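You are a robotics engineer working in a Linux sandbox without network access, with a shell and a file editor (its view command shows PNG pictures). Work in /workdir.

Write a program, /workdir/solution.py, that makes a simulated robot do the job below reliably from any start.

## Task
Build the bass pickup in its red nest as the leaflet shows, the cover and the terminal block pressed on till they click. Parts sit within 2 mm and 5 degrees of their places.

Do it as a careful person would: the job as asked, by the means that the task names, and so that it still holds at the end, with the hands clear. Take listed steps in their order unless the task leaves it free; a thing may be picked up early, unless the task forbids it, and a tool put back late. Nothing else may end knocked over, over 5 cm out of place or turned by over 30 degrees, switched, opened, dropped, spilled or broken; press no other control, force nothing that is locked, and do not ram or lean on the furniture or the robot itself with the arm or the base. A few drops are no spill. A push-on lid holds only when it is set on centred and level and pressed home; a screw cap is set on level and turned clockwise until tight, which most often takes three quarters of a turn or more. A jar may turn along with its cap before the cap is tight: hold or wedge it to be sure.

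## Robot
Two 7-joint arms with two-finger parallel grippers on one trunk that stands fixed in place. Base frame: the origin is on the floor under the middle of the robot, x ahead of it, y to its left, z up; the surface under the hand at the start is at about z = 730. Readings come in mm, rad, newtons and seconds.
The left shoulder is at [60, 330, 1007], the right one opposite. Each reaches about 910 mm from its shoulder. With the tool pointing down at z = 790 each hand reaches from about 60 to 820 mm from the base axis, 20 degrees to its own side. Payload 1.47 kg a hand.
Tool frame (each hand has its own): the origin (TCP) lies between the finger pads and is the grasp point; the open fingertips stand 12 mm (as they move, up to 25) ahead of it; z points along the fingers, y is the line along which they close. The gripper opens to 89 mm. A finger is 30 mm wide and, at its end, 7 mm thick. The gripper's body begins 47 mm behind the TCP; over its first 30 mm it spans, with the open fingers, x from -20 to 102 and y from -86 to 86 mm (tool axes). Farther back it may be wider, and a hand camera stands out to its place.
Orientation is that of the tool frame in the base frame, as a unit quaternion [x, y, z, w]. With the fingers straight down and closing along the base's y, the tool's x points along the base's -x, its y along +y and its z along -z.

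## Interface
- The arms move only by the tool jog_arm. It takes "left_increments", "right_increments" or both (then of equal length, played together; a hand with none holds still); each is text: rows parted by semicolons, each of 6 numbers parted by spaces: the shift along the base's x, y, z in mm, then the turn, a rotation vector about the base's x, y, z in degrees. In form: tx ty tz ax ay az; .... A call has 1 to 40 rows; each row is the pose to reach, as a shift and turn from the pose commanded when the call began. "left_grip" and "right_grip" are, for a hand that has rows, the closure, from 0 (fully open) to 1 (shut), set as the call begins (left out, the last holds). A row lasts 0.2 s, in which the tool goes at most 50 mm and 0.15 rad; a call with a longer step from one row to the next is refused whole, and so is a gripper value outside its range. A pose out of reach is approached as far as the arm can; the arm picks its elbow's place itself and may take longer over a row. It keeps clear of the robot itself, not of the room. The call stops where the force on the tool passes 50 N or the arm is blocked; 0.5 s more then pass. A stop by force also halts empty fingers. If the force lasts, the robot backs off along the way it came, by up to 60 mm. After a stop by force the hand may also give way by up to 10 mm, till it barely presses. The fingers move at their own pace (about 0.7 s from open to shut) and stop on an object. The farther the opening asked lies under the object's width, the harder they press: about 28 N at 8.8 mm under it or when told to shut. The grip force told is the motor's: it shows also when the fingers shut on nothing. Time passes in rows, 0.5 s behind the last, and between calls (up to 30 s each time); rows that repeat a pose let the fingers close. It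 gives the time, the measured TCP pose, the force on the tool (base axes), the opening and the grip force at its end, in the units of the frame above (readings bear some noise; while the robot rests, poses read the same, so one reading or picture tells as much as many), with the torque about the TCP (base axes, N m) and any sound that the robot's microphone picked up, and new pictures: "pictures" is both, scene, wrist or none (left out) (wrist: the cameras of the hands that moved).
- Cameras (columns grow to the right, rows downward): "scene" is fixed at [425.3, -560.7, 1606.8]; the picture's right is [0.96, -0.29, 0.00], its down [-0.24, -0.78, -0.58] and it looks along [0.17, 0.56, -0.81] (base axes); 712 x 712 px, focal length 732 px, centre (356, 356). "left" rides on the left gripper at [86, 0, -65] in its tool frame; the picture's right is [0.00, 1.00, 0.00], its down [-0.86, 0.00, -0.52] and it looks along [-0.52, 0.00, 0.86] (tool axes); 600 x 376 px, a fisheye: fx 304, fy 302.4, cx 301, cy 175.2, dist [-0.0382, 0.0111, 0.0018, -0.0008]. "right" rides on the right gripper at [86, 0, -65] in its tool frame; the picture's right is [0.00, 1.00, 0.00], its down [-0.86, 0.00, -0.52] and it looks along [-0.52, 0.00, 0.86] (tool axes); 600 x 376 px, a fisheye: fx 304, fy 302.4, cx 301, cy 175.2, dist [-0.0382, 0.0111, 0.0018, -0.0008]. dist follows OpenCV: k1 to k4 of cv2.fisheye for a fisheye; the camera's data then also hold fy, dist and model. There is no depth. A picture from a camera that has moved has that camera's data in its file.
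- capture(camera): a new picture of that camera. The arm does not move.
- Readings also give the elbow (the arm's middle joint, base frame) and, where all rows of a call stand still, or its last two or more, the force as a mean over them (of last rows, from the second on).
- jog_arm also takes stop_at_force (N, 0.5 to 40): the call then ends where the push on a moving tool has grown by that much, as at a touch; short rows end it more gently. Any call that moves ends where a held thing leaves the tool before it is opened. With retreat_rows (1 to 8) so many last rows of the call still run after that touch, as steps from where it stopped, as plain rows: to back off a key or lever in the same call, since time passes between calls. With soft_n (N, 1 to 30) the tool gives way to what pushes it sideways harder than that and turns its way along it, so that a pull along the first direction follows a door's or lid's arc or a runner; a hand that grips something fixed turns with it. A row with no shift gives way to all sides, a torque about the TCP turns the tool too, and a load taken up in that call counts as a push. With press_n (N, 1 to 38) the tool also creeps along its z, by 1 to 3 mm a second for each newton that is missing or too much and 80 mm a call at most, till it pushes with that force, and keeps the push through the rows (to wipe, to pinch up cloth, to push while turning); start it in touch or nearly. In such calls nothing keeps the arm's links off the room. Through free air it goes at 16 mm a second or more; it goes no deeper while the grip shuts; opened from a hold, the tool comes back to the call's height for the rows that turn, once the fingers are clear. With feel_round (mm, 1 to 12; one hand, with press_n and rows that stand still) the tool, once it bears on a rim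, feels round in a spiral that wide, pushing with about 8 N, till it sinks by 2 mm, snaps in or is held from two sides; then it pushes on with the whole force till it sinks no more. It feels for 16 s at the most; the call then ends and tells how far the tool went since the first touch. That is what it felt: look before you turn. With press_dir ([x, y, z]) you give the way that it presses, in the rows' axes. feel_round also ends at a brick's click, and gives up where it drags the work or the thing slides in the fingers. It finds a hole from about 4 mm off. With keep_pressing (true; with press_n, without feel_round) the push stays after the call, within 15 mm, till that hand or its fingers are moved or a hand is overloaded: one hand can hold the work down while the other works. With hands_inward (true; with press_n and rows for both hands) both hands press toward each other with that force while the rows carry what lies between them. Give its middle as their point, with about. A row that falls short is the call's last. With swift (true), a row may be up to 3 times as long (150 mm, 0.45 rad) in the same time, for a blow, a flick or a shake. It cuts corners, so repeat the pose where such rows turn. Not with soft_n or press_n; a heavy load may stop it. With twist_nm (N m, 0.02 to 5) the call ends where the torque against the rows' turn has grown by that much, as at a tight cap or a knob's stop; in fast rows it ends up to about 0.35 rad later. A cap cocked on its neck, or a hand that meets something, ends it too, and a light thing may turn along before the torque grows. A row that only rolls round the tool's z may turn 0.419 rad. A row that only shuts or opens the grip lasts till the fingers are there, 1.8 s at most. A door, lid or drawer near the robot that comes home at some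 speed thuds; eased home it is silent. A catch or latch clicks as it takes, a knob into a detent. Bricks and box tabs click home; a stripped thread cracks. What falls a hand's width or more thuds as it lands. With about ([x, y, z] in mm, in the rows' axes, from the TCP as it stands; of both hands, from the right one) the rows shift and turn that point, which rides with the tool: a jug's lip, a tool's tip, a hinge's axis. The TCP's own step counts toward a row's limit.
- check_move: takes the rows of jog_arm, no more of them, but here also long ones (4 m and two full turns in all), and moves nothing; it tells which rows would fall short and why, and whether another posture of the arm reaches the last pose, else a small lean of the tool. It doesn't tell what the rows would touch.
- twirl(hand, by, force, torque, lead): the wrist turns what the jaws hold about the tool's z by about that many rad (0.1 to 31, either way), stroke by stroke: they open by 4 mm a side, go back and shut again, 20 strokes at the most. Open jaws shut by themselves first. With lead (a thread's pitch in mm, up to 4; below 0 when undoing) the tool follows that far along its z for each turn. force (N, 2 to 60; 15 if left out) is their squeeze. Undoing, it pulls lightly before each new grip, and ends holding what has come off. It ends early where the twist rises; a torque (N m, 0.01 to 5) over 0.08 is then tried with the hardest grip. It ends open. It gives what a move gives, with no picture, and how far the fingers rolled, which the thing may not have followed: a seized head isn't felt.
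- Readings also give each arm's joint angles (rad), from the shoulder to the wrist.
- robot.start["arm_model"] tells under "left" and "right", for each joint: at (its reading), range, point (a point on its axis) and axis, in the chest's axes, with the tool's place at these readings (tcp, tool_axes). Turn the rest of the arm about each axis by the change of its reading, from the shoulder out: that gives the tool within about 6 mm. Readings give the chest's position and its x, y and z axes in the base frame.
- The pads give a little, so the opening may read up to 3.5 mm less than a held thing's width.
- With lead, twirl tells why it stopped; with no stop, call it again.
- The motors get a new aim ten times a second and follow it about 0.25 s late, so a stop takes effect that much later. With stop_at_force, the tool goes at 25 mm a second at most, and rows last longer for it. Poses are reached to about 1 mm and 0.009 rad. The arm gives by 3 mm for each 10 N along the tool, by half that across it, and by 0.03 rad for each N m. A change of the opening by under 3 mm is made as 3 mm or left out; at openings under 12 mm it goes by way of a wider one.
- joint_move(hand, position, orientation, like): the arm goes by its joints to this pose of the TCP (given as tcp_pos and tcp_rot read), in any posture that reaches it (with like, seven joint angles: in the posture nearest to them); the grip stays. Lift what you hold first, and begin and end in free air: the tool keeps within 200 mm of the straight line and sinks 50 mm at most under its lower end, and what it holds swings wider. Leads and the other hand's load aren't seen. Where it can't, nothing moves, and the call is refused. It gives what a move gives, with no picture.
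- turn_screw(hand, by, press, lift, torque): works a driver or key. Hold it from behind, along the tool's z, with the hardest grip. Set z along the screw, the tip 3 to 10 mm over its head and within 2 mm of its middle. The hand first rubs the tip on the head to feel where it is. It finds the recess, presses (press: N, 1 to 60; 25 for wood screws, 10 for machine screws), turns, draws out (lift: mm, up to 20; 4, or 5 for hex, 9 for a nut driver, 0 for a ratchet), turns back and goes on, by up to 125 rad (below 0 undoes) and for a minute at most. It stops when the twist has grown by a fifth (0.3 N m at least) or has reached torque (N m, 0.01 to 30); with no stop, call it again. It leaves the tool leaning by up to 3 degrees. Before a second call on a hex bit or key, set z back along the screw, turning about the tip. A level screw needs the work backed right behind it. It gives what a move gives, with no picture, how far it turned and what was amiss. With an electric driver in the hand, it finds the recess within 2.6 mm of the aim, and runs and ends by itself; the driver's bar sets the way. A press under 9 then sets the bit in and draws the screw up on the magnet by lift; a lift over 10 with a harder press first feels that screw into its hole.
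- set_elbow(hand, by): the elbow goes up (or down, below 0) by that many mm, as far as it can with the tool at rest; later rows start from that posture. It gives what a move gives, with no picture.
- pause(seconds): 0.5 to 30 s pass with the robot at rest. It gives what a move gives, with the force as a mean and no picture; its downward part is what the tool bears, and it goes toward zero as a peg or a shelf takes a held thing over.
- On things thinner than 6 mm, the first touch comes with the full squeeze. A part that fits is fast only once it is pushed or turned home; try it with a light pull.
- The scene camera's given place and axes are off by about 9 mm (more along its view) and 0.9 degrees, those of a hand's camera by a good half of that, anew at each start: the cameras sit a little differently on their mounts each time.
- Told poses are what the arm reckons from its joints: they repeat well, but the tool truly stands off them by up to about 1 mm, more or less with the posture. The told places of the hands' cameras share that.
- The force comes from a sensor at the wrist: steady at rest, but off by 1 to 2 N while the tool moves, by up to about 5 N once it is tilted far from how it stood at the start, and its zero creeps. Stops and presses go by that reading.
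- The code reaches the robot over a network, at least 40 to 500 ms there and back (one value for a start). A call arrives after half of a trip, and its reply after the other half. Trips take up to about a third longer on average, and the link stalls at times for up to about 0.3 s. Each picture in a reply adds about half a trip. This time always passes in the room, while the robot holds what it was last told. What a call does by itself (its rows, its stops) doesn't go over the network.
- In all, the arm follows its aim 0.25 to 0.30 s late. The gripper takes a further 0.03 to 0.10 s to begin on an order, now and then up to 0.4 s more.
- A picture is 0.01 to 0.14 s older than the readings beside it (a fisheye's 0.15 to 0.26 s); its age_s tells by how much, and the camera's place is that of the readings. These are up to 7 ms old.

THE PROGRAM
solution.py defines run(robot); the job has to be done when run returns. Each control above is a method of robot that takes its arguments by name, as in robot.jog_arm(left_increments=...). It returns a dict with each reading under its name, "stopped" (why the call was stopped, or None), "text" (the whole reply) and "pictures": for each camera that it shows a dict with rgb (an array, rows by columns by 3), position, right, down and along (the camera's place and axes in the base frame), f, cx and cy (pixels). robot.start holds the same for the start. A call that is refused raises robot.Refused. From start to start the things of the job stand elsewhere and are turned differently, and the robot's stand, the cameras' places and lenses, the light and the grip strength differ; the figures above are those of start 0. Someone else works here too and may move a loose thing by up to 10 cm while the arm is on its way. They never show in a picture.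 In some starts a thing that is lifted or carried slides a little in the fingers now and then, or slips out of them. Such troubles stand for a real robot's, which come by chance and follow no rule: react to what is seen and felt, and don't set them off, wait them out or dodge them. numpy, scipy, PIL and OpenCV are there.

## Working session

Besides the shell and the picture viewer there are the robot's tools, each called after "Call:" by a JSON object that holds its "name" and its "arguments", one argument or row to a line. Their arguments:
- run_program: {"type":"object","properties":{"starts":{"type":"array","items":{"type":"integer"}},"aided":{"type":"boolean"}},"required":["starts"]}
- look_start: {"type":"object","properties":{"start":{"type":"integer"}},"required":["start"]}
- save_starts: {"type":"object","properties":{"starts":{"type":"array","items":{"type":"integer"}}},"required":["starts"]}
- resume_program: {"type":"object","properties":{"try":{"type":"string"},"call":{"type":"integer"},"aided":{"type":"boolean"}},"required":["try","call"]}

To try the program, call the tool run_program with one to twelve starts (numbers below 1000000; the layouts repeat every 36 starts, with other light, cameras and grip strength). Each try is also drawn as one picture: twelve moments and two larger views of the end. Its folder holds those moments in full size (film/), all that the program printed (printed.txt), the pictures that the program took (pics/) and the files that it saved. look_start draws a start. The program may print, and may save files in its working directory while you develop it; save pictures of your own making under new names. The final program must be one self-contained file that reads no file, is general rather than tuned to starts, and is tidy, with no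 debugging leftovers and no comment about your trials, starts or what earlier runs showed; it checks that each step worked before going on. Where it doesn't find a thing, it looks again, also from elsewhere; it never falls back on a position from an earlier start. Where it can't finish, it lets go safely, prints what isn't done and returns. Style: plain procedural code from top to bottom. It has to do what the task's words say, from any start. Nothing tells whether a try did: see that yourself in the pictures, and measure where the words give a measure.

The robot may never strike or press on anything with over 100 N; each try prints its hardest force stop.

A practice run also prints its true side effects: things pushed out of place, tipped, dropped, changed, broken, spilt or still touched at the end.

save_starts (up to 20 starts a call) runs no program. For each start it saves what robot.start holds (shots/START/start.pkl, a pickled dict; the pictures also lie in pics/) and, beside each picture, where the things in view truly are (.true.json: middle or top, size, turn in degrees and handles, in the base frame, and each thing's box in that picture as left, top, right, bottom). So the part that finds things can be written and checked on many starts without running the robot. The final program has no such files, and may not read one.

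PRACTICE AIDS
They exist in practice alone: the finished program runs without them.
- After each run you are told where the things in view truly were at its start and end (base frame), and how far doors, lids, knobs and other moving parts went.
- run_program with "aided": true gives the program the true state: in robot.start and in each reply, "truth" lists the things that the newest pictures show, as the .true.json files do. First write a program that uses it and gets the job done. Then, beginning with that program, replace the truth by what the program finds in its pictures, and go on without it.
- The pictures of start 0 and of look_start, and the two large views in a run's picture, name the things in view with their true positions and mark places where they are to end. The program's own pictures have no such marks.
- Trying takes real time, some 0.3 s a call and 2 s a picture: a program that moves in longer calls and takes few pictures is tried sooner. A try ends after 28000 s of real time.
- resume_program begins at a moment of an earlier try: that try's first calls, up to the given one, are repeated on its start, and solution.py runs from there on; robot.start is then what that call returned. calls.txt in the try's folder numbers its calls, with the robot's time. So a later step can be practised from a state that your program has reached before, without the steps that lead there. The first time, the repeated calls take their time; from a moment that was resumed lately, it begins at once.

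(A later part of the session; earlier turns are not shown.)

```bash
cd /workdir && cat src/e_planning.py src/b_parts.py
```

```text
# ---------------------------------------------------------------- planning a move

# How far the fingertips may reach down a part's side, the deepest first.
DEPTHS = {"baseplate": (4.2,), "spacer": (4.5, 4.0), "magnet": (4.5, 3.3), "cream": (10, 7, 4.5),
          "black": (10, 7, 4.5), "pole": (8.2, 12, 16), "cover": (14, 9), "block": (10.5, 8.5, 6.5),
          "pair of pins": (11,)}
SEAT_TILTS = (0, 7, 14, 20, 26, 33, -7, -14)
TILTS = SEAT_TILTS + (40, 46, -20, -27)
FLIP_TILTS = (48, 52, 56, -22, -26, -30, -34)
# Tipped about its length by this much, a slim part falls onto its face when it is let go.
TOPPLING = {"spacer": 34, "magnet": 52, "cream": 52, "black": 52}


def may_fall_short(kind):
    """How far short of their depth the floor may stop the fingertips."""
    return 2.4 if kind == "baseplate" else 0.8


def snug_opening(width):
    return max(width + 4.5, 12.5)


def on_fingertips(spin, tilt, opening):
    """The tool frame that has the lowest edge of the fingertips at the origin."""
    return turn(Z, spin) @ turn(Y, tilt) @ DOWN @ shift(15 * np.sign(tilt), 0, -fingertip(opening))


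def grasps(kind, pose, tilts, crosswise=False):
    """The ways to hold a part that lies as in this pose: costs, tool frames in the part's frame, and its width.

    A positive tilt leans the hand so that its camera rises."""
    rest = inverse(lying(pose)) @ turn(Z, 90 * crosswise)
    length, width, height = np.abs(rest[:3, :3].T) @ SIZE[kind]
    face = np.stack(np.meshgrid(np.arange(0.5 - length / 2, length / 2), [0],
                                np.arange(0.25 - height / 2, height / 2, 0.5)), -1).reshape(-1, 3)
    if kind == "pole":
        face = face[np.abs(face[:, 2 if roll_of(pose) else 0]) < 1.3]
    farthest, step = (16, 8) if length > 30 else (14, 2) if length >= 10 else (12 if crosswise else 8, 4)
    found = []
    for tilt in tilts:
        slope = abs(np.sin(np.radians(tilt)))
        for depth in (d for d in DEPTHS[kind] if d < height):
            anchor = min(15, 0.4 * depth / max(slope, 1e-3))
            for offset in range(-farthest, farthest + 1, step):
                hold = (shift(offset, 0, height / 2 - depth + anchor * slope) @ turn(Y, tilt) @ DOWN
                        @ shift(np.sign(tilt) * (15 - anchor), 0, -fingertip(width)))
                on_pad = carry(inverse(hold), face)
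                on_pad = (np.abs(on_pad[:, 0]) < 15) & (on_pad[:, 2] < fingertip(width))
                if on_pad.sum() >= 16:
                    cost = (60 / on_pad.sum() + abs(face[on_pad, 0].mean()) / 6 + abs(offset) / 20
                            + (tilt / 12) ** 2 * (1 if tilt > 0 else 2))
                    found += [(cost, rest @ hold), (cost, rest @ turn(Z, 180) @ hold)]
    return np.array([cost for cost, _ in found]), np.array([hold for _, hold in found]), width


def take_cost(hand, takes):
    """Strain, turning from where the hand is, and a penalty near grasps that have failed."""
    def angle_from(other):
        return np.degrees(np.arccos(np.clip((np.sum(takes[..., :3, :3] * other[:3, :3], (-1, -2)) - 1) / 2, -1, 1)))

    cost = np.maximum(strain(hand, takes), strain(hand, raised(takes, 40)))
    cost = cost + angle_from(tool(hand)) / 200 + (0 if hand == session.get("hand") else 0.6)
    for failed in session["failed"]:
        near = np.linalg.norm(takes[..., :3, 3] - failed[:3, 3], axis=-1) + angle_from(failed)
        cost = cost + 6 * np.exp(-near / 8)
    return cost


def best_move(kind, pose, ways, goals, goal_costs, slide, skew=0):
    """The cheapest way for one hand to take a part and let it go at most `slide` above one of the goals.

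    With a skew, the jaws come down at that angle to the part and turn it as they shut."""
    costs, holds, width = ways
    rest, squared = obstacles(but=pose), pose @ turn(Z, skew)
    best = {"cost": np.inf}
    if not len(goals) or (skew and lift_needed(raised(squared, 2)[None], SOLIDS[kind], rest[2:])[0] > 0):
        return best
    wide = width / np.cos(np.radians(skew)) + 36 * abs(np.tan(np.radians(skew))) + 10
    openings = (min(wide, FULL_OPEN),) * 2 if skew else (wide, snug_opening(width))
    spins = spins_of(kind)[:12] if kind == "pole" and not roll_of(pose) else np.array([frame()])
    takes = (squared @ spins)[None] @ holds[:, None]
    take_costs = np.array([take_cost(hand, takes) for hand in HANDS]) + costs[:, None] + abs(skew) / 5
    bounds = take_costs.min(2)
    for h, g in zip(*np.unravel_index(np.argsort(bounds, axis=None), bounds.shape)):
        if bounds[h, g] + goal_costs.min() >= best["cost"]:
            break
        puts = goals @ holds[g]
        put_costs = goal_costs + np.maximum(strain(HANDS[h], puts), strain(HANDS[h], raised(puts, 25)))
        if bounds[h, g] + put_costs.min() >= best["cost"]:
            continue
        lifts = np.array([lift_needed(takes[g], hand_boxes(width, opening), rest[2:]) for opening in openings])
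        short = np.maximum(lift_needed(takes[g], hand_boxes(width, width + 2), bench["floors"]) + 0.4, 0)
        options = np.where((lifts < -0.4) & (short <= may_fall_short(kind)),
                           take_costs[h, g] + 2 * short + [[0], [2]], np.inf)
        o, s = np.unravel_index(options.argmin(), options.shape)
        keep = np.flatnonzero(options[o, s] + put_costs < best["cost"])
        if not len(keep):
            continue
        drops = np.maximum(lift_needed(puts[keep], hand_boxes(width, snug_opening(width)), rest) + 0.4, 0)
        totals = np.where(drops <= slide, options[o, s] + put_costs[keep] + drops * 2 / (slide + 1), np.inf)
        k = totals.argmin()
        if totals[k] < best["cost"]:
            best = {"cost": totals[k], "hand": HANDS[h], "take": takes[g, s], "up": resting(kind, pose)[0][:3, 2],
                    "opening": openings[o], "grasp": holds[g], "width": width,
                    "goal": goals[keep[k]], "drop": drops[k], "seat": False}
    return best


def seat_of(name):
    return (bench["nest"] if name == "baseplate" else pose_in_nest("baseplate")) @ SEATS[name]


def free_spots(name, pose, roll):
    """Poses on the bare mat, with their costs, from which the next move of a part with this roll is easy."""
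    kind = kind_of(name)
    level = bench["nest"][2, 3] - NEST_HEIGHT
    rest = obstacles(but=pose)
    points = level_grid((420, 720, -320, 321), level + 4, 10.0).reshape(-1, 3)
    room = np.minimum(gap_to(points, rest[2:]), bare_around(points))
    awkward = np.maximum(45 - room, 0) / 10 + np.hypot(points[:, 0] - 520, points[:, 1] / 2) / 80
    chosen = []
    for k in np.argsort(np.where(room > 20, awkward, np.inf))[:np.sum(room > 20)]:
        if len(chosen) < 40 and all(np.linalg.norm(points[k] - points[j]) > 28 for j in chosen):
            chosen.append(k)
    rolled = turn(Y, roll)
    goals = np.array([shift(*points[k, :2], level + half_height(kind, rolled)) @ turn(Z, yaw) @ rolled
                      for k in chosen for yaw in range(0, 360, 30)]).reshape(-1, 4, 4)
    seat = seat_of(name)
    hands = HANDS if roll else [min(HANDS, key=lambda hand: np.linalg.norm(to_shoulder(hand, seat @ DOWN)))]
    hold_costs, holds, width = grasps(kind, rolled, (52,) if roll else (0,))
    onward = np.full(len(goals), np.inf)
    for hold in [hold for hold in holds[np.argsort(hold_costs)] if (turn(Y, max(roll - 90, 0)) @ hold)[2, 2] < 0][:2]:
        clear = lift_needed(goals @ hold, hand_boxes(width, width + 14), rest) < 0
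        onward = np.minimum(onward, np.where(clear, np.min([strain(hand, goals @ hold) for hand in hands], 0), np.inf))
    corners = corners_of(kind) @ goals[:, :3, :3].transpose(0, 2, 1) + goals[:, None, :3, 3]
    free = (bare_around(corners).min(1) > 2) & (lift_needed(goals, moved(frame(), SOLIDS[kind][:1], 5), rest[2:]) < 0)
    costs = np.repeat(awkward[chosen], 12) + onward + np.where(free, 0, np.inf)
    return goals[np.isfinite(costs)], costs[np.isfinite(costs)]


def laid(kind, spots, tipped):
    """The poses that a part has when it is tipped at these spots, where it would stand upright."""
    return raised(spots @ tipped, half_height(kind, tipped) - SIZE[kind][2] / 2)


def plan_righting(name, pose):
    """A move that topples a slim part from its side onto a face, or else brings it where there is room for that."""
    kind, by_ends = kind_of(name), kind_of(name) == "spacer"
    spots, costs = free_spots(name, pose, 0)
    moves = [best_move(kind, way, grasps(kind, way, SEAT_TILTS, by_ends),
                       laid(kind, spots, turn(X, TOPPLING[kind] * np.sign(way[2, 1]))), costs, 2.0)
             for way in (pose, pose @ turn(X, 180))]
    elsewhere = costs + 20 * (np.linalg.norm(spots[:, :2, 3] - pose[:2, 3], axis=1) < 40)
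    moves.append(best_move(kind, pose, grasps(kind, pose, TILTS), laid(kind, spots, lying(pose)), elsewhere + 30, 2.0))
    move = min(moves, key=lambda move: move["cost"])
    return move if np.isfinite(move["cost"]) else None


def plan_from(name, pose):
    """The next move for a part: to its seat if a hand can do that well, else to a better pose on the mat."""
    kind, roll = kind_of(name), roll_of(pose)
    if on_side(pose):
        return plan_righting(name, pose)
    if roll:
        goals, costs = free_spots(name, pose, roll - 90)
        short = goals @ turn(Y, 12 if kind == "block" else 7)
        short[:, 2, 3] += 1.0
        onward = best_move(kind, pose, grasps(kind, pose, FLIP_TILTS), np.concatenate([goals, short]),
                           np.r_[costs, costs + 2], 3.0 if kind == "block" else 1.5)
        if np.isfinite(onward["cost"]):
            return onward
    else:
        seats = seat_of(name) @ spins_of(kind)
        onward = best_move(kind, pose, grasps(kind, pose, SEAT_TILTS), seats, np.zeros(len(seats)), SLIDE[kind])
        onward["seat"] = True
        if onward["cost"] < 10:
            return onward
    usual, (goals, costs) = grasps(kind, pose, TILTS), free_spots(name, pose, roll)
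    moves = [best_move(kind, pose, usual, goals, costs + 3, 1.0), onward]
    if min(move["cost"] for move in moves) > 15:
        if kind in ("block", *BARS):
            moves.append(best_move(kind, pose, grasps(kind, pose, TILTS, True), goals, costs + 3, 1.0))
        if kind == "baseplate":
            hold_costs, holds, width = grasps("pair of pins", pose, TILTS)
            by_pins = [(hold_costs, shift(MIDDLE + end, 0, 10) @ holds, width) for end in (PIN, -PIN)]
            moves += [best_move(kind, pose, ways, goals, costs + 3, 1.0) for ways in by_pins]
        if is_slim(kind):
            moves += [best_move(kind, pose, usual, goals, costs + 3, 1.0, skew) for skew in (-15, 15, -30, 30, -45, 45)]
    move = min(moves, key=lambda move: move["cost"])
    return move if np.isfinite(move["cost"]) else None


def plan_by_ends(name, pose):
    """A move that lifts a bar off the nest by its ends, which works even when it is wedged in a pocket; or None."""
    kind, lie = kind_of(name), lying(pose)
    if abs(pose[2, 0]) < 0.12:
        pose = frame(pose[:3, 3]) @ turn(Z, heading(pose[:3, 0])) @ lie
    if gap_to(pose[None, :3, 3], moved(pose_in_nest("baseplate"), SOLIDS["baseplate"][:1]))[0] < 2.5:
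        pose = raised(pose, max(seat_of(name)[2, 3] + 1 - pose[2, 3], 0))
    spots, costs = free_spots(name, pose, 0)
    move = best_move(kind, pose, grasps(kind, pose, TILTS, True), laid(kind, spots, lie), costs, 1.0)
    return move if move["cost"] < 9 else None


def plan(name, pose):
    """The next move for a part, or None. The jaws can square a slim part that is tipped about its length."""
    kind = kind_of(name)
    if not is_slim(kind):
        return plan_from(name, pose)
    rest, _ = resting(kind, pose)
    bank = np.degrees(np.arctan2(rest[2, 1], rest[2, 2]))
    squared = pose @ turn(X, -bank)
    move = plan_by_ends(name, squared) if kind in BARS and over_nest(pose[:3, 3]) else None
    if move is None and abs(bank) > 15 and kind != "spacer":
        move = plan_from(name, pose)
    return move or plan_from(name, squared)


def plan_aside(name, move, held, origin):
    """A pose on the mat at which a hand can let go of the part that it holds; at worst, the one that it came from."""
    goals, costs = free_spots(name, None, 0)
    goals, costs = np.concatenate([goals, [origin]]), np.r_[costs, 30]
    puts = goals @ inverse(held)
    drops = lift_needed(puts, hand_boxes(move["width"], move["width"] + 12), obstacles())
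    return goals[np.argmin(costs + np.minimum(strain(move["hand"], puts), 99) + 10 * np.maximum(drops, 0))]


def plan_push(name, pose):
    """A hand, and the frames between which its shut fingertips shove a part to where it can be grasped; or None."""
    kind, rest, shut = kind_of(name), obstacles(), hand_boxes(0, 0)
    fixed, body = bench["leaflet"] + bench["racks"] + assembly(), moved(frame(), SOLIDS[kind][:1], -1.5)
    rested, sizes = resting(kind, pose)
    ways = np.array(list(product((4, 12), (0, 4, -4), range(0, 360, 90), (0, 15, 30))))
    ends = list(product((15, -15), (8, -8), [fingertip(0)]))
    fingers = np.array([shift(-carry(finger, ends)[:, 0].max(), aside) @ finger
                        for _, aside, spin, tilt in ways for finger in [on_fingertips(spin, tilt, 0)]])
    backs = np.array([shift(-back) for back in ways[:, 0]])
    best = (np.inf, None)
    for length, quarter in product((10, 20, 40, 65, 95, 125), range(4)):
        facing = frame(pose[:3, 3]) @ turn(Z, heading(rested[:3, 1]) - 90 + 90 * quarter)
        behind = facing @ shift(-sizes[quarter % 2] / 2)
        starts, touching = behind @ backs @ fingers, behind @ fingers
        steps = np.array([frame(facing[:3, 0] * length * part) for part in np.linspace(0, 1, 7)[1:]])
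        path = steps @ pose
        bumps = [lift_needed(path, body, boxes).max() for boxes in (rest[2:], fixed)]
        falls = on_mat(pose[:3, 3]) and not on_mat(path[-1][:3, 3], 25)
        cost = np.maximum([*bumps, falls], 0) @ (0.5, 3, 20) + length / 20 + length * facing[0, 0] / 60
        if cost >= best[0]:
            continue
        blocked = np.max([lift_needed(starts, shut, rest + moved(pose, SOLIDS[kind], 1.0)),
                          *[lift_needed(step @ touching, shut, rest) for step in steps]], 0) > 0
        costs = np.array([take_cost(hand, starts) + strain(hand, steps[-1] @ touching) for hand in HANDS])
        costs = np.where(blocked, np.inf, costs + cost + np.abs(ways) @ (0.1, 0.2, 0, 0.1))
        if costs.min() < best[0]:
            h, k = np.unravel_index(costs.argmin(), costs.shape)
            onward = [plan(name, frame(facing[:3, 0] * miss) @ path[-1]) for miss in (-3, 3)]
            cost = costs.min() + sum(min(move["cost"], 30) / 5 if move else 15 for move in onward)
            if cost < best[0]:
                best = (cost, (HANDS[h], starts[k], steps[-1] @ touching[k]))
    return best[1]


# ---------------------------------------------------------------- the parts
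# A part's frame lies in the middle of its body, with z up as the part sits in the
# pickup. The jaws take it across y. The nest's frame lies on its top, amid its guides,
# with x toward the header's end.

SIZE = {"baseplate": (126.4, 54, 5), "spacer": (62, 6, 6), "magnet": (62, 12, 6),
        "cream": (95, 22, 13), "black": (95, 22, 13), "pole": (9, 9, 22),
        "cover": (101.5, 52.2, 19.4), "block": (12, 22, 15), "pair of pins": (3, 26.4, 15)}
MIDDLE, ROW, PITCH, PIN, SIDE_POCKET, HEADER = -10.0, 11.7, 19.05, 42.7, 20.2, 54.5
HOLES = [(k - 1.5) * PITCH for k in range(4)]
NEST_HEIGHT, MAT_HEIGHT, REST_HEIGHT, GUIDE_HEIGHT = 22.0, 10.0, 8.0, 2.0

# The leaflet's steps: each part's name and its seat (the baseplate's on the nest, the others' on the baseplate).
SEATS = {"baseplate": shift(0, 0, 2.5),
         "spacer 1": shift(MIDDLE, SIDE_POCKET, 3.2), "spacer 2": shift(MIDDLE, -SIDE_POCKET, 3.2),
         "magnet": shift(MIDDLE, 0, 3.2),
         "cream bobbin": shift(MIDDLE, ROW, 13), "black bobbin": shift(MIDDLE, -ROW, 13),
         **{f"pole {k + 1}": shift(MIDDLE + HOLES[k % 4], ROW if k < 4 else -ROW, 13.5) for k in range(8)},
         "cover": shift(MIDDLE, 0, 12.2), "block": shift(HEADER, 0, 10)}

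# How far above its seat a part first meets what guides it, and from how high it may slide home alone.
ENTRY = {"baseplate": 2.5, "spacer": 2.5, "magnet": 2.5, "cream": 11.5, "black": 11.5,
         "pole": 16.5, "cover": 16.5, "block": 7.0}
SLIDE = {"baseplate": 0.5, "spacer": 1.1, "magnet": 0.6, "cream": 6.5, "black": 6.5,
         "pole": 10.0, "cover": 0.0, "block": 0.0}
# How far above its seat a part may stop and yet surely be in its guides; the bars are always felt in.
SURELY_IN = {"baseplate": 0.8, "spacer": -np.inf, "magnet": -np.inf, "cream": 3.0, "black": 3.0,
             "pole": 3.5, "cover": 3.0, "block": 1.5}
FEEL_FORCE = {"cover": 10, "block": 22}
SPACER_WIDTH = 6.05    # a spacer is higher than wide: in jaws that read more than this, it lies on its side
BARS, CLICKING = ("spacer", "magnet"), ("cover", "block")


def kind_of(name):
    return name.split()[0]


def edges_of_nest():
    guides = [rim(s * 67, 0, 1.8, 6, 40) for s in (1, -1)]
    guides += [rim(s * 55.7, t * 30.8, 1.8, 13.5, 6) for s in (1, -1) for t in (1, -1)]
    return np.vstack([rim(-2, 0, -1.9, 176, 90, 6, step=3), *guides])


def edges_of_baseplate():
    length, width, _ = SIZE["baseplate"]
    pieces = [rim(0, 0, 2.5, length, width, 3), rim(0, 0, -2.5, length, width, 3, face=-Z),
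              cuboid(HEADER, 0, 2.5, 9.5, 5, 15, 1.2), rim(MIDDLE, 0, 2.5, 63.2, 13.1, outward=-1, step=3)]
    for s in (1, -1):
        pieces.append(rim(MIDDLE, s * SIDE_POCKET, 2.5, 63.2, 7, outward=-1, step=3))
        pieces += [rod(MIDDLE + t * PIN, s * ROW, 3.5, 14.5, 1.5) for t in (1, -1)]
    return np.vstack(pieces)


def edges_of_bobbin():
    return np.vstack([rim(0, 0, 6.5, 95, 22, 9), rim(0, 0, -6.5, 95, 22, 9, face=-Z),
                      *[arc(x, 0, 6.5, 5, outward=-1) for x in HOLES],
                      *[arc(s * PIN, 0, 6.5, 2, outward=-1, count=8) for s in (1, -1)]])


def edges_of_cover():
    length, width, height = SIZE["cover"]
    return np.vstack([rim(0, 0, height / 2, length, width, 3), rim(0, 0, -height / 2, length, width, 3, face=-Z),
                      *[arc(x, s * ROW, height / 2, 5.5, outward=-1, count=16) for x in HOLES for s in (1, -1)]])


def edges_of_pole():
    return np.vstack([arc(0, 0, 11, 4, count=24), arc(0, 0, -11, 4, face=-Z, count=24), rod(0, 0, -9.5, 9.5, 4.5)])


EDGES = {"nest": edges_of_nest(), "baseplate": edges_of_baseplate(),
         "spacer": cuboid(0, 0, -3, 3, 62, 6), "magnet": cuboid(0, 0, -3, 3, 62, 12),
         "cream": edges_of_bobbin(), "black": edges_of_bobbin(), "pole": edges_of_pole(),
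         "cover": edges_of_cover(), "block": cuboid(0, 0, -7.5, 7.5, 12, 22, 1.2)}

OUTLINES = {kind: np.vstack([rim(0, 0, s * height / 2, length, width, corner, face=s * Z) for s in (1, -1)])
            for kind, corner in (("baseplate", 3), ("cream", 9), ("black", 9), ("cover", 3))
            for length, width, height in [SIZE[kind]]}
OUTLINES.update({kind: EDGES[kind] for kind in ("spacer", "magnet", "pole", "block")})
OUTLINES["disc"] = arc(0, 0, 11, 4.2, count=32)
OUTLINES["disc"][:, 9:12] -= 1.5 * Z

SOLIDS = {kind: [(frame(), np.array(size) / 2)] for kind, size in SIZE.items()}
SOLIDS["baseplate"] += [box(HEADER, 0, 2.5, 9.5, 5, 15)]
SOLIDS["baseplate"] += [box(MIDDLE + t * PIN, s * ROW, 2.5, 17.5, 3, 3) for s in (1, -1) for t in (1, -1)]
SOLIDS["nest"] = [box(-2, 0, -NEST_HEIGHT, 0, 176, 90), *[box(s * 67, 0, 0, GUIDE_HEIGHT, 6, 40) for s in (1, -1)],
                  *[box(s * 55.7, t * 30.8, 0, GUIDE_HEIGHT, 13.5, 6) for s in (1, -1) for t in (1, -1)]]


def spins_of(kind):
    """The turns about its own z that leave a part looking the same."""
    step = {"baseplate": 360, "pole": 15}.get(kind, 180)
    return np.array([turn(Z, angle) for angle in range(0, 360, step)])


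def is_slim(kind):
    return SIZE[kind][0] > 4 * SIZE[kind][1]


def on_side(pose):
    return abs(pose[2, 1]) > 0.85


def roll_of(pose):
    """How many degrees a part is rolled about its y, away from upright, to the nearest quarter turn."""
    return 0 if on_side(pose) else int(90 * round(np.degrees(np.arctan2(-pose[2, 0], pose[2, 2])) / 90)) % 360


def lying(pose):
    """The quarter turns by which a part lies away from upright."""
    return turn(X, 90 * np.sign(pose[2, 1])) if on_side(pose) else turn(Y, roll_of(pose))


def resting(kind, pose):
    """A frame amid a part with z up as it lies, and the part's sizes along that frame's axes."""
    return pose @ inverse(lying(pose)), np.abs(lying(pose)[:3, :3]) @ SIZE[kind]


def corners_of(kind):
    return np.array(list(product((-0.5, 0.5), repeat=3))) * SIZE[kind]


def half_height(kind, pose):
    return np.abs(pose[2, :3]) @ SIZE[kind] / 2
```

```bash
cd /workdir && cat src/c_motion.py src/a_geometry.py
```

```text
# ---------------------------------------------------------------- what is known

HANDS = ("right", "left")
SIDE = {"left": 1, "right": -1}
DOWN = turn(Y, 180)
MOUNT = frame((86.2, 0, -65), np.array([[0, 1, 0], [-0.8563, 0, -0.5165], [-0.5165, 0, 0.8563]]).T)
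ELBOW_OUT = [-1.0, 1.5, 2.0, 1.96, -1.3, 1.95, -2.1]
FULL_OPEN = 89.0
ELBOW_ROOM = 695.0    # how far to the side of the nest an elbow may go, for the room's wall

session = {}    # the robot, and the hand that is at work
arms = {}       # for each hand: its last readings and its camera's calibration
bench = {}      # the nest, the mat and the fixed things around them
loose = {}      # for each kind, the poses of the parts that lie about
fitted = {}     # for each part that is in, its pose on the baseplate (the baseplate's on the nest)


def pose_in_nest(name):
    on_nest = bench["nest"] @ fitted["baseplate"]
    return on_nest if name == "baseplate" else on_nest @ fitted[name]


def assembly(berths={}):
    """Boxes for the nest and all that is in it, some kinds with a berth around them."""
    boxes = moved(bench["nest"], SOLIDS["nest"])
    for name in fitted:
        boxes += moved(pose_in_nest(name), SOLIDS[kind_of(name)], berths.get(kind_of(name), 0) * (X + Y))
    return boxes


def others(kind, but):
    """The poses of the loose parts of a kind, except for one that lies at that pose."""
    return [pose for pose in loose[kind] if but is None or not np.allclose(pose[:2, 3], but[:2, 3])]


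def obstacles(but=None):
    """Boxes for all that a hand could hit, except the loose part at that pose."""
    if "racks" not in bench:
        return [box(650, 0, 600, 800, 900, 1400)]
    boxes = bench["floors"] + bench["leaflet"] + bench["racks"] + assembly({"pole": 0.7, "cover": 3.5})
    boxes += moved(bench["nest"], SOLIDS["nest"][:1], (1.5, 1.5, 0))
    for kind in loose:
        boxes += [solid for pose in others(kind, but) for solid in moved(pose, SOLIDS[kind], (2.5, 2.5, 1.0))]
    return boxes


# ---------------------------------------------------------------- the arms

def fingertip(width):
    """How far the fingertips stand ahead of the TCP at an opening."""
    return np.sqrt(55 ** 2 - (width / 2 - 9) ** 2) - 29.6


def hand_boxes(narrow, wide):
    """Boxes, in the tool's frame, for all that the hand fills between two openings."""
    tip = fingertip(np.clip(18, narrow, wide))
    boxes = [box(0, 0, -47, tip - 40, 40, wide + 72), box(0, 0, -77, -47, 42, 172), box(82, 0, -110, -47, 44, 50),
             box(0, 0, -140, -77, 90, 130), box(0, 0, -200, -140, 160, 160), box(0, 0, -320, -200, 220, 220)]
    inner = narrow / 2 + 0.3
    for outer, back, front in ((wide / 2 + 7.6, tip - 16.5, tip), (wide / 2 + 12.6, tip - 40, tip - 16)):
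        boxes += [box(0, s * (inner + outer) / 2, back, front, 30, outer - inner) for s in (1, -1)]
    return boxes


def to_shoulder(hand, tools):
    """From the wrist to the shoulder, for one tool frame or a stack of them."""
    return np.array([60, 330 * SIDE[hand], 1007]) - (tools[..., :3, 3] - 246.8 * tools[..., :3, 2])


def to_elbow(hand, tools, outward):
    """From the wrist to the elbow, when that share of the arm's bend points out to the side."""
    way = to_shoulder(hand, tools)
    bend = np.sqrt(np.maximum(361 ** 2 - np.sum(way ** 2, -1, keepdims=True) / 4, 0))
    return 0.55 * way + outward * bend * SIDE[hand] * unit(np.cross(way, Z))


def elbow_room(hand, tools):
    """How much farther out the elbow could go."""
    out = 330 + SIDE[hand] * (to_elbow(hand, tools, 0.92) - to_shoulder(hand, tools))[..., 1]
    return ELBOW_ROOM + (SIDE[hand] * bench["nest"][1, 3] if "nest" in bench else -145) - out


def wrist_angle(hand, tools):
    """The angle (degrees) that the last joint would take, with the elbow held out to the side."""
    elbow = to_elbow(hand, tools, 0.8)
    seen = np.arctan2(np.sum(elbow * tools[..., :3, 1], -1), np.sum(elbow * tools[..., :3, 0], -1))
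    return (SIDE[hand] * np.degrees(seen) + 10.6) % 360 - 180


def strain(hand, tools):
    """How awkward tool frames are for an arm: zero at ease, infinite out of reach."""
    way = to_shoulder(hand, tools)
    span = np.linalg.norm(way, axis=-1)
    along = np.sum(way * tools[..., :3, 2], -1)
    stretch = np.hypot(along, np.sqrt(span ** 2 - along ** 2) - 76)
    wrist, room = np.abs(wrist_angle(hand, tools)), elbow_room(hand, tools)
    across = -SIDE[hand] * tools[..., 1, 3]
    cost = sum(np.maximum(excess, 0) ** 2 for excess in (
        (stretch - 615) / 20, (wrist - 130) / 15, (along / span - 0.3) / 0.2, (380 - span) / 40,
        (20 - room) / 12, (across - 180) / 25))
    beyond = (stretch > 641) | (wrist > 158) | (along > 0.65 * span) | (span < 300) | (room < 0) | (across > 230)
    return np.where(beyond | (tools[..., 2, 2] > -0.53), np.inf, cost)


def note(reply):
    """Take over a reply's readings, and return a view for each hand camera's picture in it."""
    views = {}
    session["clicks"] += any(word in str(reply.get("heard")) for word in ("click", "snap"))
    for hand, arm in arms.items():
        arm.update(told=frame(reply[hand + "_tcp_pos"], Rotation.from_quat(reply[hand + "_tcp_rot"]).as_matrix()),
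                   width=reply[hand + "_width"], squeeze=reply[hand + "_gripper_force"],
                   force=np.array(reply[hand + "_force"]), wrist=np.degrees(reply[hand + "_joint angles"][6]))
        picture = reply["pictures"].get(hand)
        if picture:
            views[hand] = {"hand": hand, "told": arm["told"], "width": arm["width"], "rgb": picture["rgb"],
                           "light": (picture["rgb"].astype(np.float32) / 255) ** 2.2,
                           "fx": picture["f"], "fy": picture["fy"], "cx": picture["cx"], "cy": picture["cy"],
                           "dist": list(picture["dist"])}
    return views


def tool(hand):
    return frame(arms[hand]["offset"]) @ arms[hand]["told"]


def aim(hand):
    """The pose that a hand was last told to take. The tool stands within a millimetre of it."""
    return frame(arms[hand]["offset"]) @ arms[hand]["aim"]


def settle(hand, sent=None):
    """Keep track of a hand's aim: the pose that it was sent to, drawn toward the readings."""
    arm = arms[hand]
    arm["aim"] = arm["told"]
    if sent is not None:
        way, swing = (sent - tool(hand))[:3, 3], turn_between(tool(hand), sent)
        if np.linalg.norm(way) < 2 and np.linalg.norm(swing) < 1.5:
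            arm["aim"] = frame(arm["told"][:3, 3] + 0.75 * way, (turn(swing, 0.75) @ arm["told"])[:3, :3])


def raised(pose, height, up=Z):
    return frame(height * up) @ pose


def between(start, goal, step=45.0):
    """Frames on the straight, shortest way to a goal, each within one row of the last."""
    way, swing = goal[:3, 3] - start[:3, 3], turn_between(start, goal)
    count = max(1, int(np.ceil(max(np.linalg.norm(way) / step, np.linalg.norm(swing) / 8))))
    return [frame(start[:3, 3] + way * k / count, (turn(swing, k / count) @ start)[:3, :3])
            for k in range(1, count + 1)]


def rows_text(start, frames):
    rows = [np.r_[pose[:3, 3] - start[:3, 3], turn_between(start, pose)] for pose in frames]
    return "; ".join(" ".join(f"{value:.3f}" for value in row) for row in rows)


def jog(hand, frames, opening=None, look=False, **options):
    """Move a hand through frames. Returns the reply, with the view under "view" if one was asked for."""
    frames = list(frames) + [frames[-1]] * (2 if look else 0)
    if opening is not None:
        options[hand + "_grip"] = float(np.clip(1 - opening / FULL_OPEN, 0, 1))
    while True:
        frames = [pose for here, there in zip([aim(hand), *frames], frames) for pose in between(here, there, 48)]
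        rows, frames = frames[:40], frames[40:]
        options[hand + "_increments"] = rows_text(aim(hand), rows)
        reply = session["robot"].jog_arm(pictures="wrist" if look and not frames else "none", **options)
        reply["view"] = note(reply).get(hand)
        settle(hand, None if reply["stopped"] or "press_n" in options else rows[-1])
        if not frames or reply["stopped"]:
            return reply


def route(hand, start, goal, wrist):
    """Frames from start to goal, with the hand turning the way round that its wrist allows."""
    swing = np.cross(start[:3, 2], goal[:3, 2])
    swing = unit(swing) * np.degrees(np.arctan2(np.linalg.norm(swing), start[:3, 2] @ goal[:3, 2]))
    twist = heading((turn(swing, 1) @ start)[:3, :3].T @ goal[:3, 0])
    twist += 360 * round((SIDE[hand] * (wrist - wrist_angle(hand, goal)) - twist) / 360)
    way = goal[:3, 3] - start[:3, 3]
    count = int(max(np.linalg.norm(way) / 40, (abs(twist) + np.linalg.norm(swing)) / 7.9)) + 1
    return np.array([frame(start[:3, 3] + way * part, (turn(swing, part) @ start @ turn(Z, twist * part))[:3, :3])
                     for part in np.arange(count + 1) / count])


def safe_route(hand, goal, boxes):
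    """A route that rises over all in its way, and swerves toward the robot round what is too tall."""
    start = aim(hand)
    straight = route(hand, start, goal, arms[hand]["wrist"])
    boxes, around = moved(frame(), boxes, 5.0), obstacles()
    choices = []
    for swerve in (0, 40, 80, 130):
        path = straight.copy()
        path[:, 0, 3] -= swerve * np.sin(np.linspace(0, np.pi, len(path))) ** 0.5
        needed = path[:, 2, 3] + lift_needed(path, boxes, around) + 6
        needed = ndimage.maximum_filter1d(np.maximum(needed, path[:, 2, 3]), 3, mode="nearest")
        path[:, 2, 3] = np.minimum(np.maximum.accumulate(needed), np.maximum.accumulate(needed[::-1])[::-1])
        excess = path[:, 2, 3].max() - straight[:, 2, 3].max()
        choices.append((max(excess - 60, 0) + 0.1 * swerve + 20 * np.isinf(strain(hand, path)).sum(), path))
        if choices[-1][0] <= 0.1 * swerve:
            break
    path = min(choices, key=lambda choice: choice[0])[1]
    frames = between(start, path[0], 15) + [path[0]] if path[0][2, 3] > start[2, 3] + 0.5 else []
    for here, there in zip(path[:-1], path[1:]):
        frames += between(here, there)
    return frames + (between(path[-1], goal, 20) if path[-1][2, 3] > goal[2, 3] + 0.01 else [])


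def travel(hand, goal, opening=None, load=(), look=False):
    """Bring a hand to a goal through free air, after the other hand has made room. It stops if its load falls."""
    other = session.get("hand")
    session["hand"] = hand
    if other not in (None, hand):
        park(other)
    width = arms[hand]["width"]
    boxes = hand_boxes(*sorted((width, width if opening is None else opening))) + list(load)
    for _ in range(3):
        reply = jog(hand, safe_route(hand, goal, boxes), opening, look)
        if not reply["stopped"] or (load and arms[hand]["width"] < width - 2.5):
            return reply
        jog(hand, between(aim(hand), frame((-15, 0, 35)) @ aim(hand), 10))
    raise RuntimeError(reply["stopped"])


def park(hand):
    """Take an empty hand out to its own side, turning it only as far as needed."""
    goals = np.array([shift(x, y * SIDE[hand], 950) @ turn(Z, yaw) @ DOWN
                      for x, y, yaw in product(range(420, 681, 65), (470, 440), range(0, 360, 15))])
    turning = np.abs(wrist_angle(hand, goals) - arms[hand]["wrist"])
    goal = goals[np.argmin(strain(hand, goals) + turning / 40 + goals[:, 0, 3] / 150 - np.abs(goals[:, 1, 3]) / 50)]
    width = arms[hand]["width"]
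    jog(hand, safe_route(hand, goal, hand_boxes(width, width)))


def viewpoint(hands, point, distance, sights=(Z,), yaw=None):
    """The hand and the tool frame that best see a point from one of these directions, and from about that yaw."""
    choices = []
    for hand in hands:
        across = unit(np.cross(Z, to_shoulder(hand, frame(point))))
        for tilt, angle, aside in product((0, 10, 20, 30, 40), range(0, 360, 15), (0, -22, 22)):
            pose = turn(across, tilt) @ turn(Z, angle) @ DOWN
            aim = pose @ MOUNT @ turn(X, 4) @ turn(Y, aside) @ shift(z=distance)
            pose[:3, 3] = point - aim[:3, 3]
            off = np.degrees(np.arccos(np.clip(np.max(unit(sights) @ -aim[:3, 2]), -1, 1)))
            away = (np.linalg.norm(turn_between(tool(hand), pose)) / 150 if yaw is None
                    else abs((angle - yaw + 180) % 360 - 180) / 20)
            choices.append((strain(hand, pose) + tilt / 10 + abs(aside) / 12 + (off / 22) ** 2 + away
                            + (0 if hand == session.get("hand") else 1), hand, pose))
    clear = lift_needed(np.array([pose for _, _, pose in choices]), hand_boxes(12, FULL_OPEN), obstacles()) < -12
    cost, hand, pose = min(((cost if ok else np.inf, hand, pose) for (cost, hand, pose), ok in zip(choices, clear)),
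                           key=lambda choice: choice[0])
    return (hand, pose) if np.isfinite(cost) else (None, None)


def get_ready(robot):
    """Take the first readings and swing both elbows out, which lets each hand cross the middle."""
    for known in (session, arms, bench, loose, fitted):
        known.clear()
    session.update(robot=robot, failed=[], askew=[], clicks=0)
    for hand in HANDS:
        arms[hand] = {"offset": np.zeros(3), "mount": MOUNT}
    note(robot.start)
    for hand, place in (("right", [480, -370, 980]), ("left", [540, 200, 980])):
        note(robot.joint_move(hand=hand, position=place, orientation=[0, 1, 0, 0], like=ELBOW_OUT))
        settle(hand)


def survey_pose(hand, x, y, z):
    """The tool frame that has a hand's camera look down on the bench from that place."""
    pose = turn(Z, 90 * SIDE[hand]) @ turn(Y, 15) @ DOWN
    pose[:3, 3] = np.array([x, y, z]) - (pose @ MOUNT)[:3, 3]
    return pose
from itertools import product

import cv2
import numpy as np
from scipy import ndimage
from scipy.spatial.transform import Rotation

X, Y, Z = np.eye(3)


# ---------------------------------------------------------------- frames (4 x 4, mm)

def frame(place=(0, 0, 0), axes=None):
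    pose = np.eye(4)
    pose[:3, 3] = place
    if axes is not None:
        pose[:3, :3] = axes
    return pose


def turn(axis, degrees):
    return frame(axes=cv2.Rodrigues(np.asarray(axis, float) * np.radians(degrees))[0])


def shift(x=0.0, y=0.0, z=0.0):
    return frame((x, y, z))


def inverse(pose):
    return frame(-pose[:3, :3].T @ pose[:3, 3], pose[:3, :3].T)


def carry(pose, points):
    return np.asarray(points, float) @ pose[:3, :3].T + pose[:3, 3]


def nudge(six):
    """The frame of a shift (mm) and a rotation vector (degrees)."""
    return frame(six[:3], cv2.Rodrigues(np.radians(np.asarray(six[3:6], float)))[0])


def turn_between(start, goal):
    """Rotation vector (degrees, base axes) that takes one frame's axes to another's."""
    return np.degrees(Rotation.from_matrix(goal[:3, :3] @ start[:3, :3].T).as_rotvec())


def unit(vectors):
    vectors = np.asarray(vectors, float)
    return vectors / (np.linalg.norm(vectors, axis=-1, keepdims=True) + 1e-12)


def heading(direction):
    return np.degrees(np.arctan2(direction[1], direction[0]))


def lean(direction):
    """Degrees between a direction and straight up."""
    return np.degrees(np.arccos(np.clip(unit(direction)[2], -1, 1)))


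# ---------------------------------------------------------------- lenses

def to_pixels(lens, points):
    """Pixels of points given in the camera's own frame."""
    x, y, z = points[..., 0], points[..., 1], points[..., 2]
    if lens["dist"] is None:
        scale = 1 / np.maximum(z, 1e-6)
    else:
        radius = np.hypot(x, y) + 1e-9
        angle = np.arctan2(radius, z)
        square, (k1, k2, k3, k4) = np.minimum(angle, 1.5) ** 2, lens["dist"]
        scale = angle * (1 + square * (k1 + square * (k2 + square * (k3 + square * k4)))) / radius
    return np.stack([lens["cx"] + lens["fx"] * scale * x, lens["cy"] + lens["fy"] * scale * y], -1)


def sample(image, pixels):
    """Values of an image at an array of pixels of any shape."""
    flat = np.clip(pixels, -5, 5000).reshape(-1, 2).astype(np.float32)
    count = len(flat)
    flat = np.concatenate([flat, np.zeros((-count % 1024 or 1024, 2), np.float32)]).reshape(-1, 1024, 2)
    values = cv2.remap(image, flat, None, cv2.INTER_LINEAR, borderMode=cv2.BORDER_REPLICATE)
    return values.reshape(-1, *image.shape[2:])[:count].reshape(*pixels.shape[:-1], *image.shape[2:])


# ---------------------------------------------------------------- edge models
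# An edge model is an array with one row for each sample: its place, the edge's
# direction, the normals of the two faces that meet there, and, for the flank
# of a rod, the rod's signed radius.

def edge(start, end, face_a, face_b, step=2.0, radius=0.0):
    start, end = np.asarray(start, float), np.asarray(end, float)
    count = max(2, int(np.linalg.norm(end - start) / step + 0.37))
    places = start + (end - start) * ((np.arange(count) + 0.5) / count)[:, None]
    rest = np.r_[unit(end - start), face_a, face_b, radius]
    return np.hstack([places, np.tile(rest, (count, 1))])


def arc(x, y, z, radius, face=Z, outward=1, span=(0, 360), count=20):
    angles = np.radians(span[0] + (span[1] - span[0]) * (np.arange(count) + 0.5) / count)
    spokes = np.stack([np.cos(angles), np.sin(angles), np.zeros(count)], 1)
    return np.hstack([spokes * radius + (x, y, z), np.cross(Z, spokes), np.tile(face, (count, 1)),
                      spokes * outward, np.zeros((count, 1))])


def rim(x, y, z, length, width, corner=0.0, face=Z, outward=1, step=2.0):
    """The outline of a level rectangle with rounded corners."""
    a, b = length / 2, width / 2
    clip = max(corner, 0.6)
    pieces = []
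    for s in (1, -1):
        pieces.append(edge((x - a + clip, y + s * b, z), (x + a - clip, y + s * b, z), face, Y * s * outward, step))
        pieces.append(edge((x + s * a, y - b + clip, z), (x + s * a, y + b - clip, z), face, X * s * outward,
                           min(step, width / 6)))
    if corner > 2.5:
        for k, (sx, sy) in enumerate(((1, 1), (-1, 1), (-1, -1), (1, -1))):
            pieces.append(arc(x + sx * (a - corner), y + sy * (b - corner), z, corner, face, outward,
                              (90 * k, 90 * k + 90), 8 if corner > 7 else 3))
    return np.vstack(pieces)


def rod(x, y, low, high, radius, step=1.5):
    return np.vstack([edge((x, y, low), (x, y, high), Z, -Z, step, s * radius) for s in (1, -1)])


def cuboid(x, y, low, high, length, width, step=2.0):
    posts = [edge((x + sx * length / 2, y + sy * width / 2, low + 0.5),
                  (x + sx * length / 2, y + sy * width / 2, high - 0.5), X * sx, Y * sy, step)
             for sx in (1, -1) for sy in (1, -1)]
    return np.vstack([rim(x, y, high, length, width, step=step),
                      rim(x, y, low, length, width, face=-Z, step=step), *posts])


def cube_faces():
    """The outlines of the six faces of a cube that spans -1 to 1, as rows of points."""
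    run, ones = np.linspace(-1, 1, 8), np.ones(8)
    square = np.stack([np.r_[run, ones, -run, -ones], np.r_[-ones, run, ones, -run], np.ones(32)], 1)
    return np.array([np.roll(square * side, axis, 1) for side in (1, -1) for axis in range(3)])


CUBE_FACES = cube_faces()


def box(x, y, low, high, length, width):
    """A solid block, as its frame and half sizes."""
    return shift(x, y, (low + high) / 2), np.array([length, width, high - low]) / 2


def moved(pose, boxes, grow=0.0):
    return [(pose @ centre, half + grow) for centre, half in boxes]


def hidden(eye, points, boxes):
    """Which points have one of the boxes between them and the eye."""
    result = np.zeros(len(points), bool)
    for centre, half in boxes:
        back = inverse(centre)
        origin = carry(back, eye)
        way = carry(back, points) - origin
        way[np.abs(way) < 1e-9] = 1e-9
        near, far = (-half - origin) / way, (half - origin) / way
        enter, leave = np.minimum(near, far).max(1), np.maximum(near, far).min(1)
        result |= (enter < leave) & (enter < 1) & (leave > 0)
    return result


def gap_to(points, boxes):
    """Distance of each point from the nearest box, negative inside it."""
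    result = np.full(len(points), 1e3)
    for centre, half in boxes:
        over = np.abs(carry(inverse(centre), points)) - half
        result = np.minimum(result, np.linalg.norm(np.maximum(over, 0), axis=1) + np.minimum(over.max(1), 0))
    return result


def lift_needed(tools, boxes, around):
    """For each tool frame, how far it must rise before its boxes clear the boxes around (below 0: room to spare)."""
    placed = tools[:, None] @ np.array([centre for centre, _ in boxes])
    halves = np.array([half for _, half in boxes])
    stands, sizes = np.array([centre for centre, _ in around]), np.array([half for _, half in around])
    extents = (np.abs(placed[..., :3, :3]) @ halves[..., None])[..., 0]
    spans = (np.abs(stands[:, :3, :3]) @ sizes[..., None])[..., 0]
    apart = placed[:, :, None, :3, 3] - stands[:, :3, 3]
    apart[..., :2] = np.abs(apart[..., :2])
    n, b, m = np.nonzero((apart < extents[:, :, None] + spans + (0, 0, 20)).all(-1))
    own, other = placed[n, b, :3, :3], stands[m, :3, :3]
    a, c = own.transpose(0, 2, 1), other.transpose(0, 2, 1)
    axes = np.concatenate([a, c, np.cross(a[:, :, None], c[:, None]).reshape(-1, 9, 3)], 1)
    touch = np.abs(axes @ own) @ halves[b, :, None] + np.abs(axes @ other) @ sizes[m, :, None] + 1e-4
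    offset = axes @ (placed[n, b, :3, 3] - stands[m, :3, 3])[..., None]
    rate = np.where(np.abs(axes[..., 2:]) < 1e-9, 1e-9, axes[..., 2:])
    first, second = ((-touch - offset) / rate)[..., 0], ((touch - offset) / rate)[..., 0]
    low, high = np.minimum(first, second).max(1), np.maximum(first, second).min(1)
    result = np.full(len(tools), -20.0)
    np.maximum.at(result, n[low < high], high[low < high])
    return result
```

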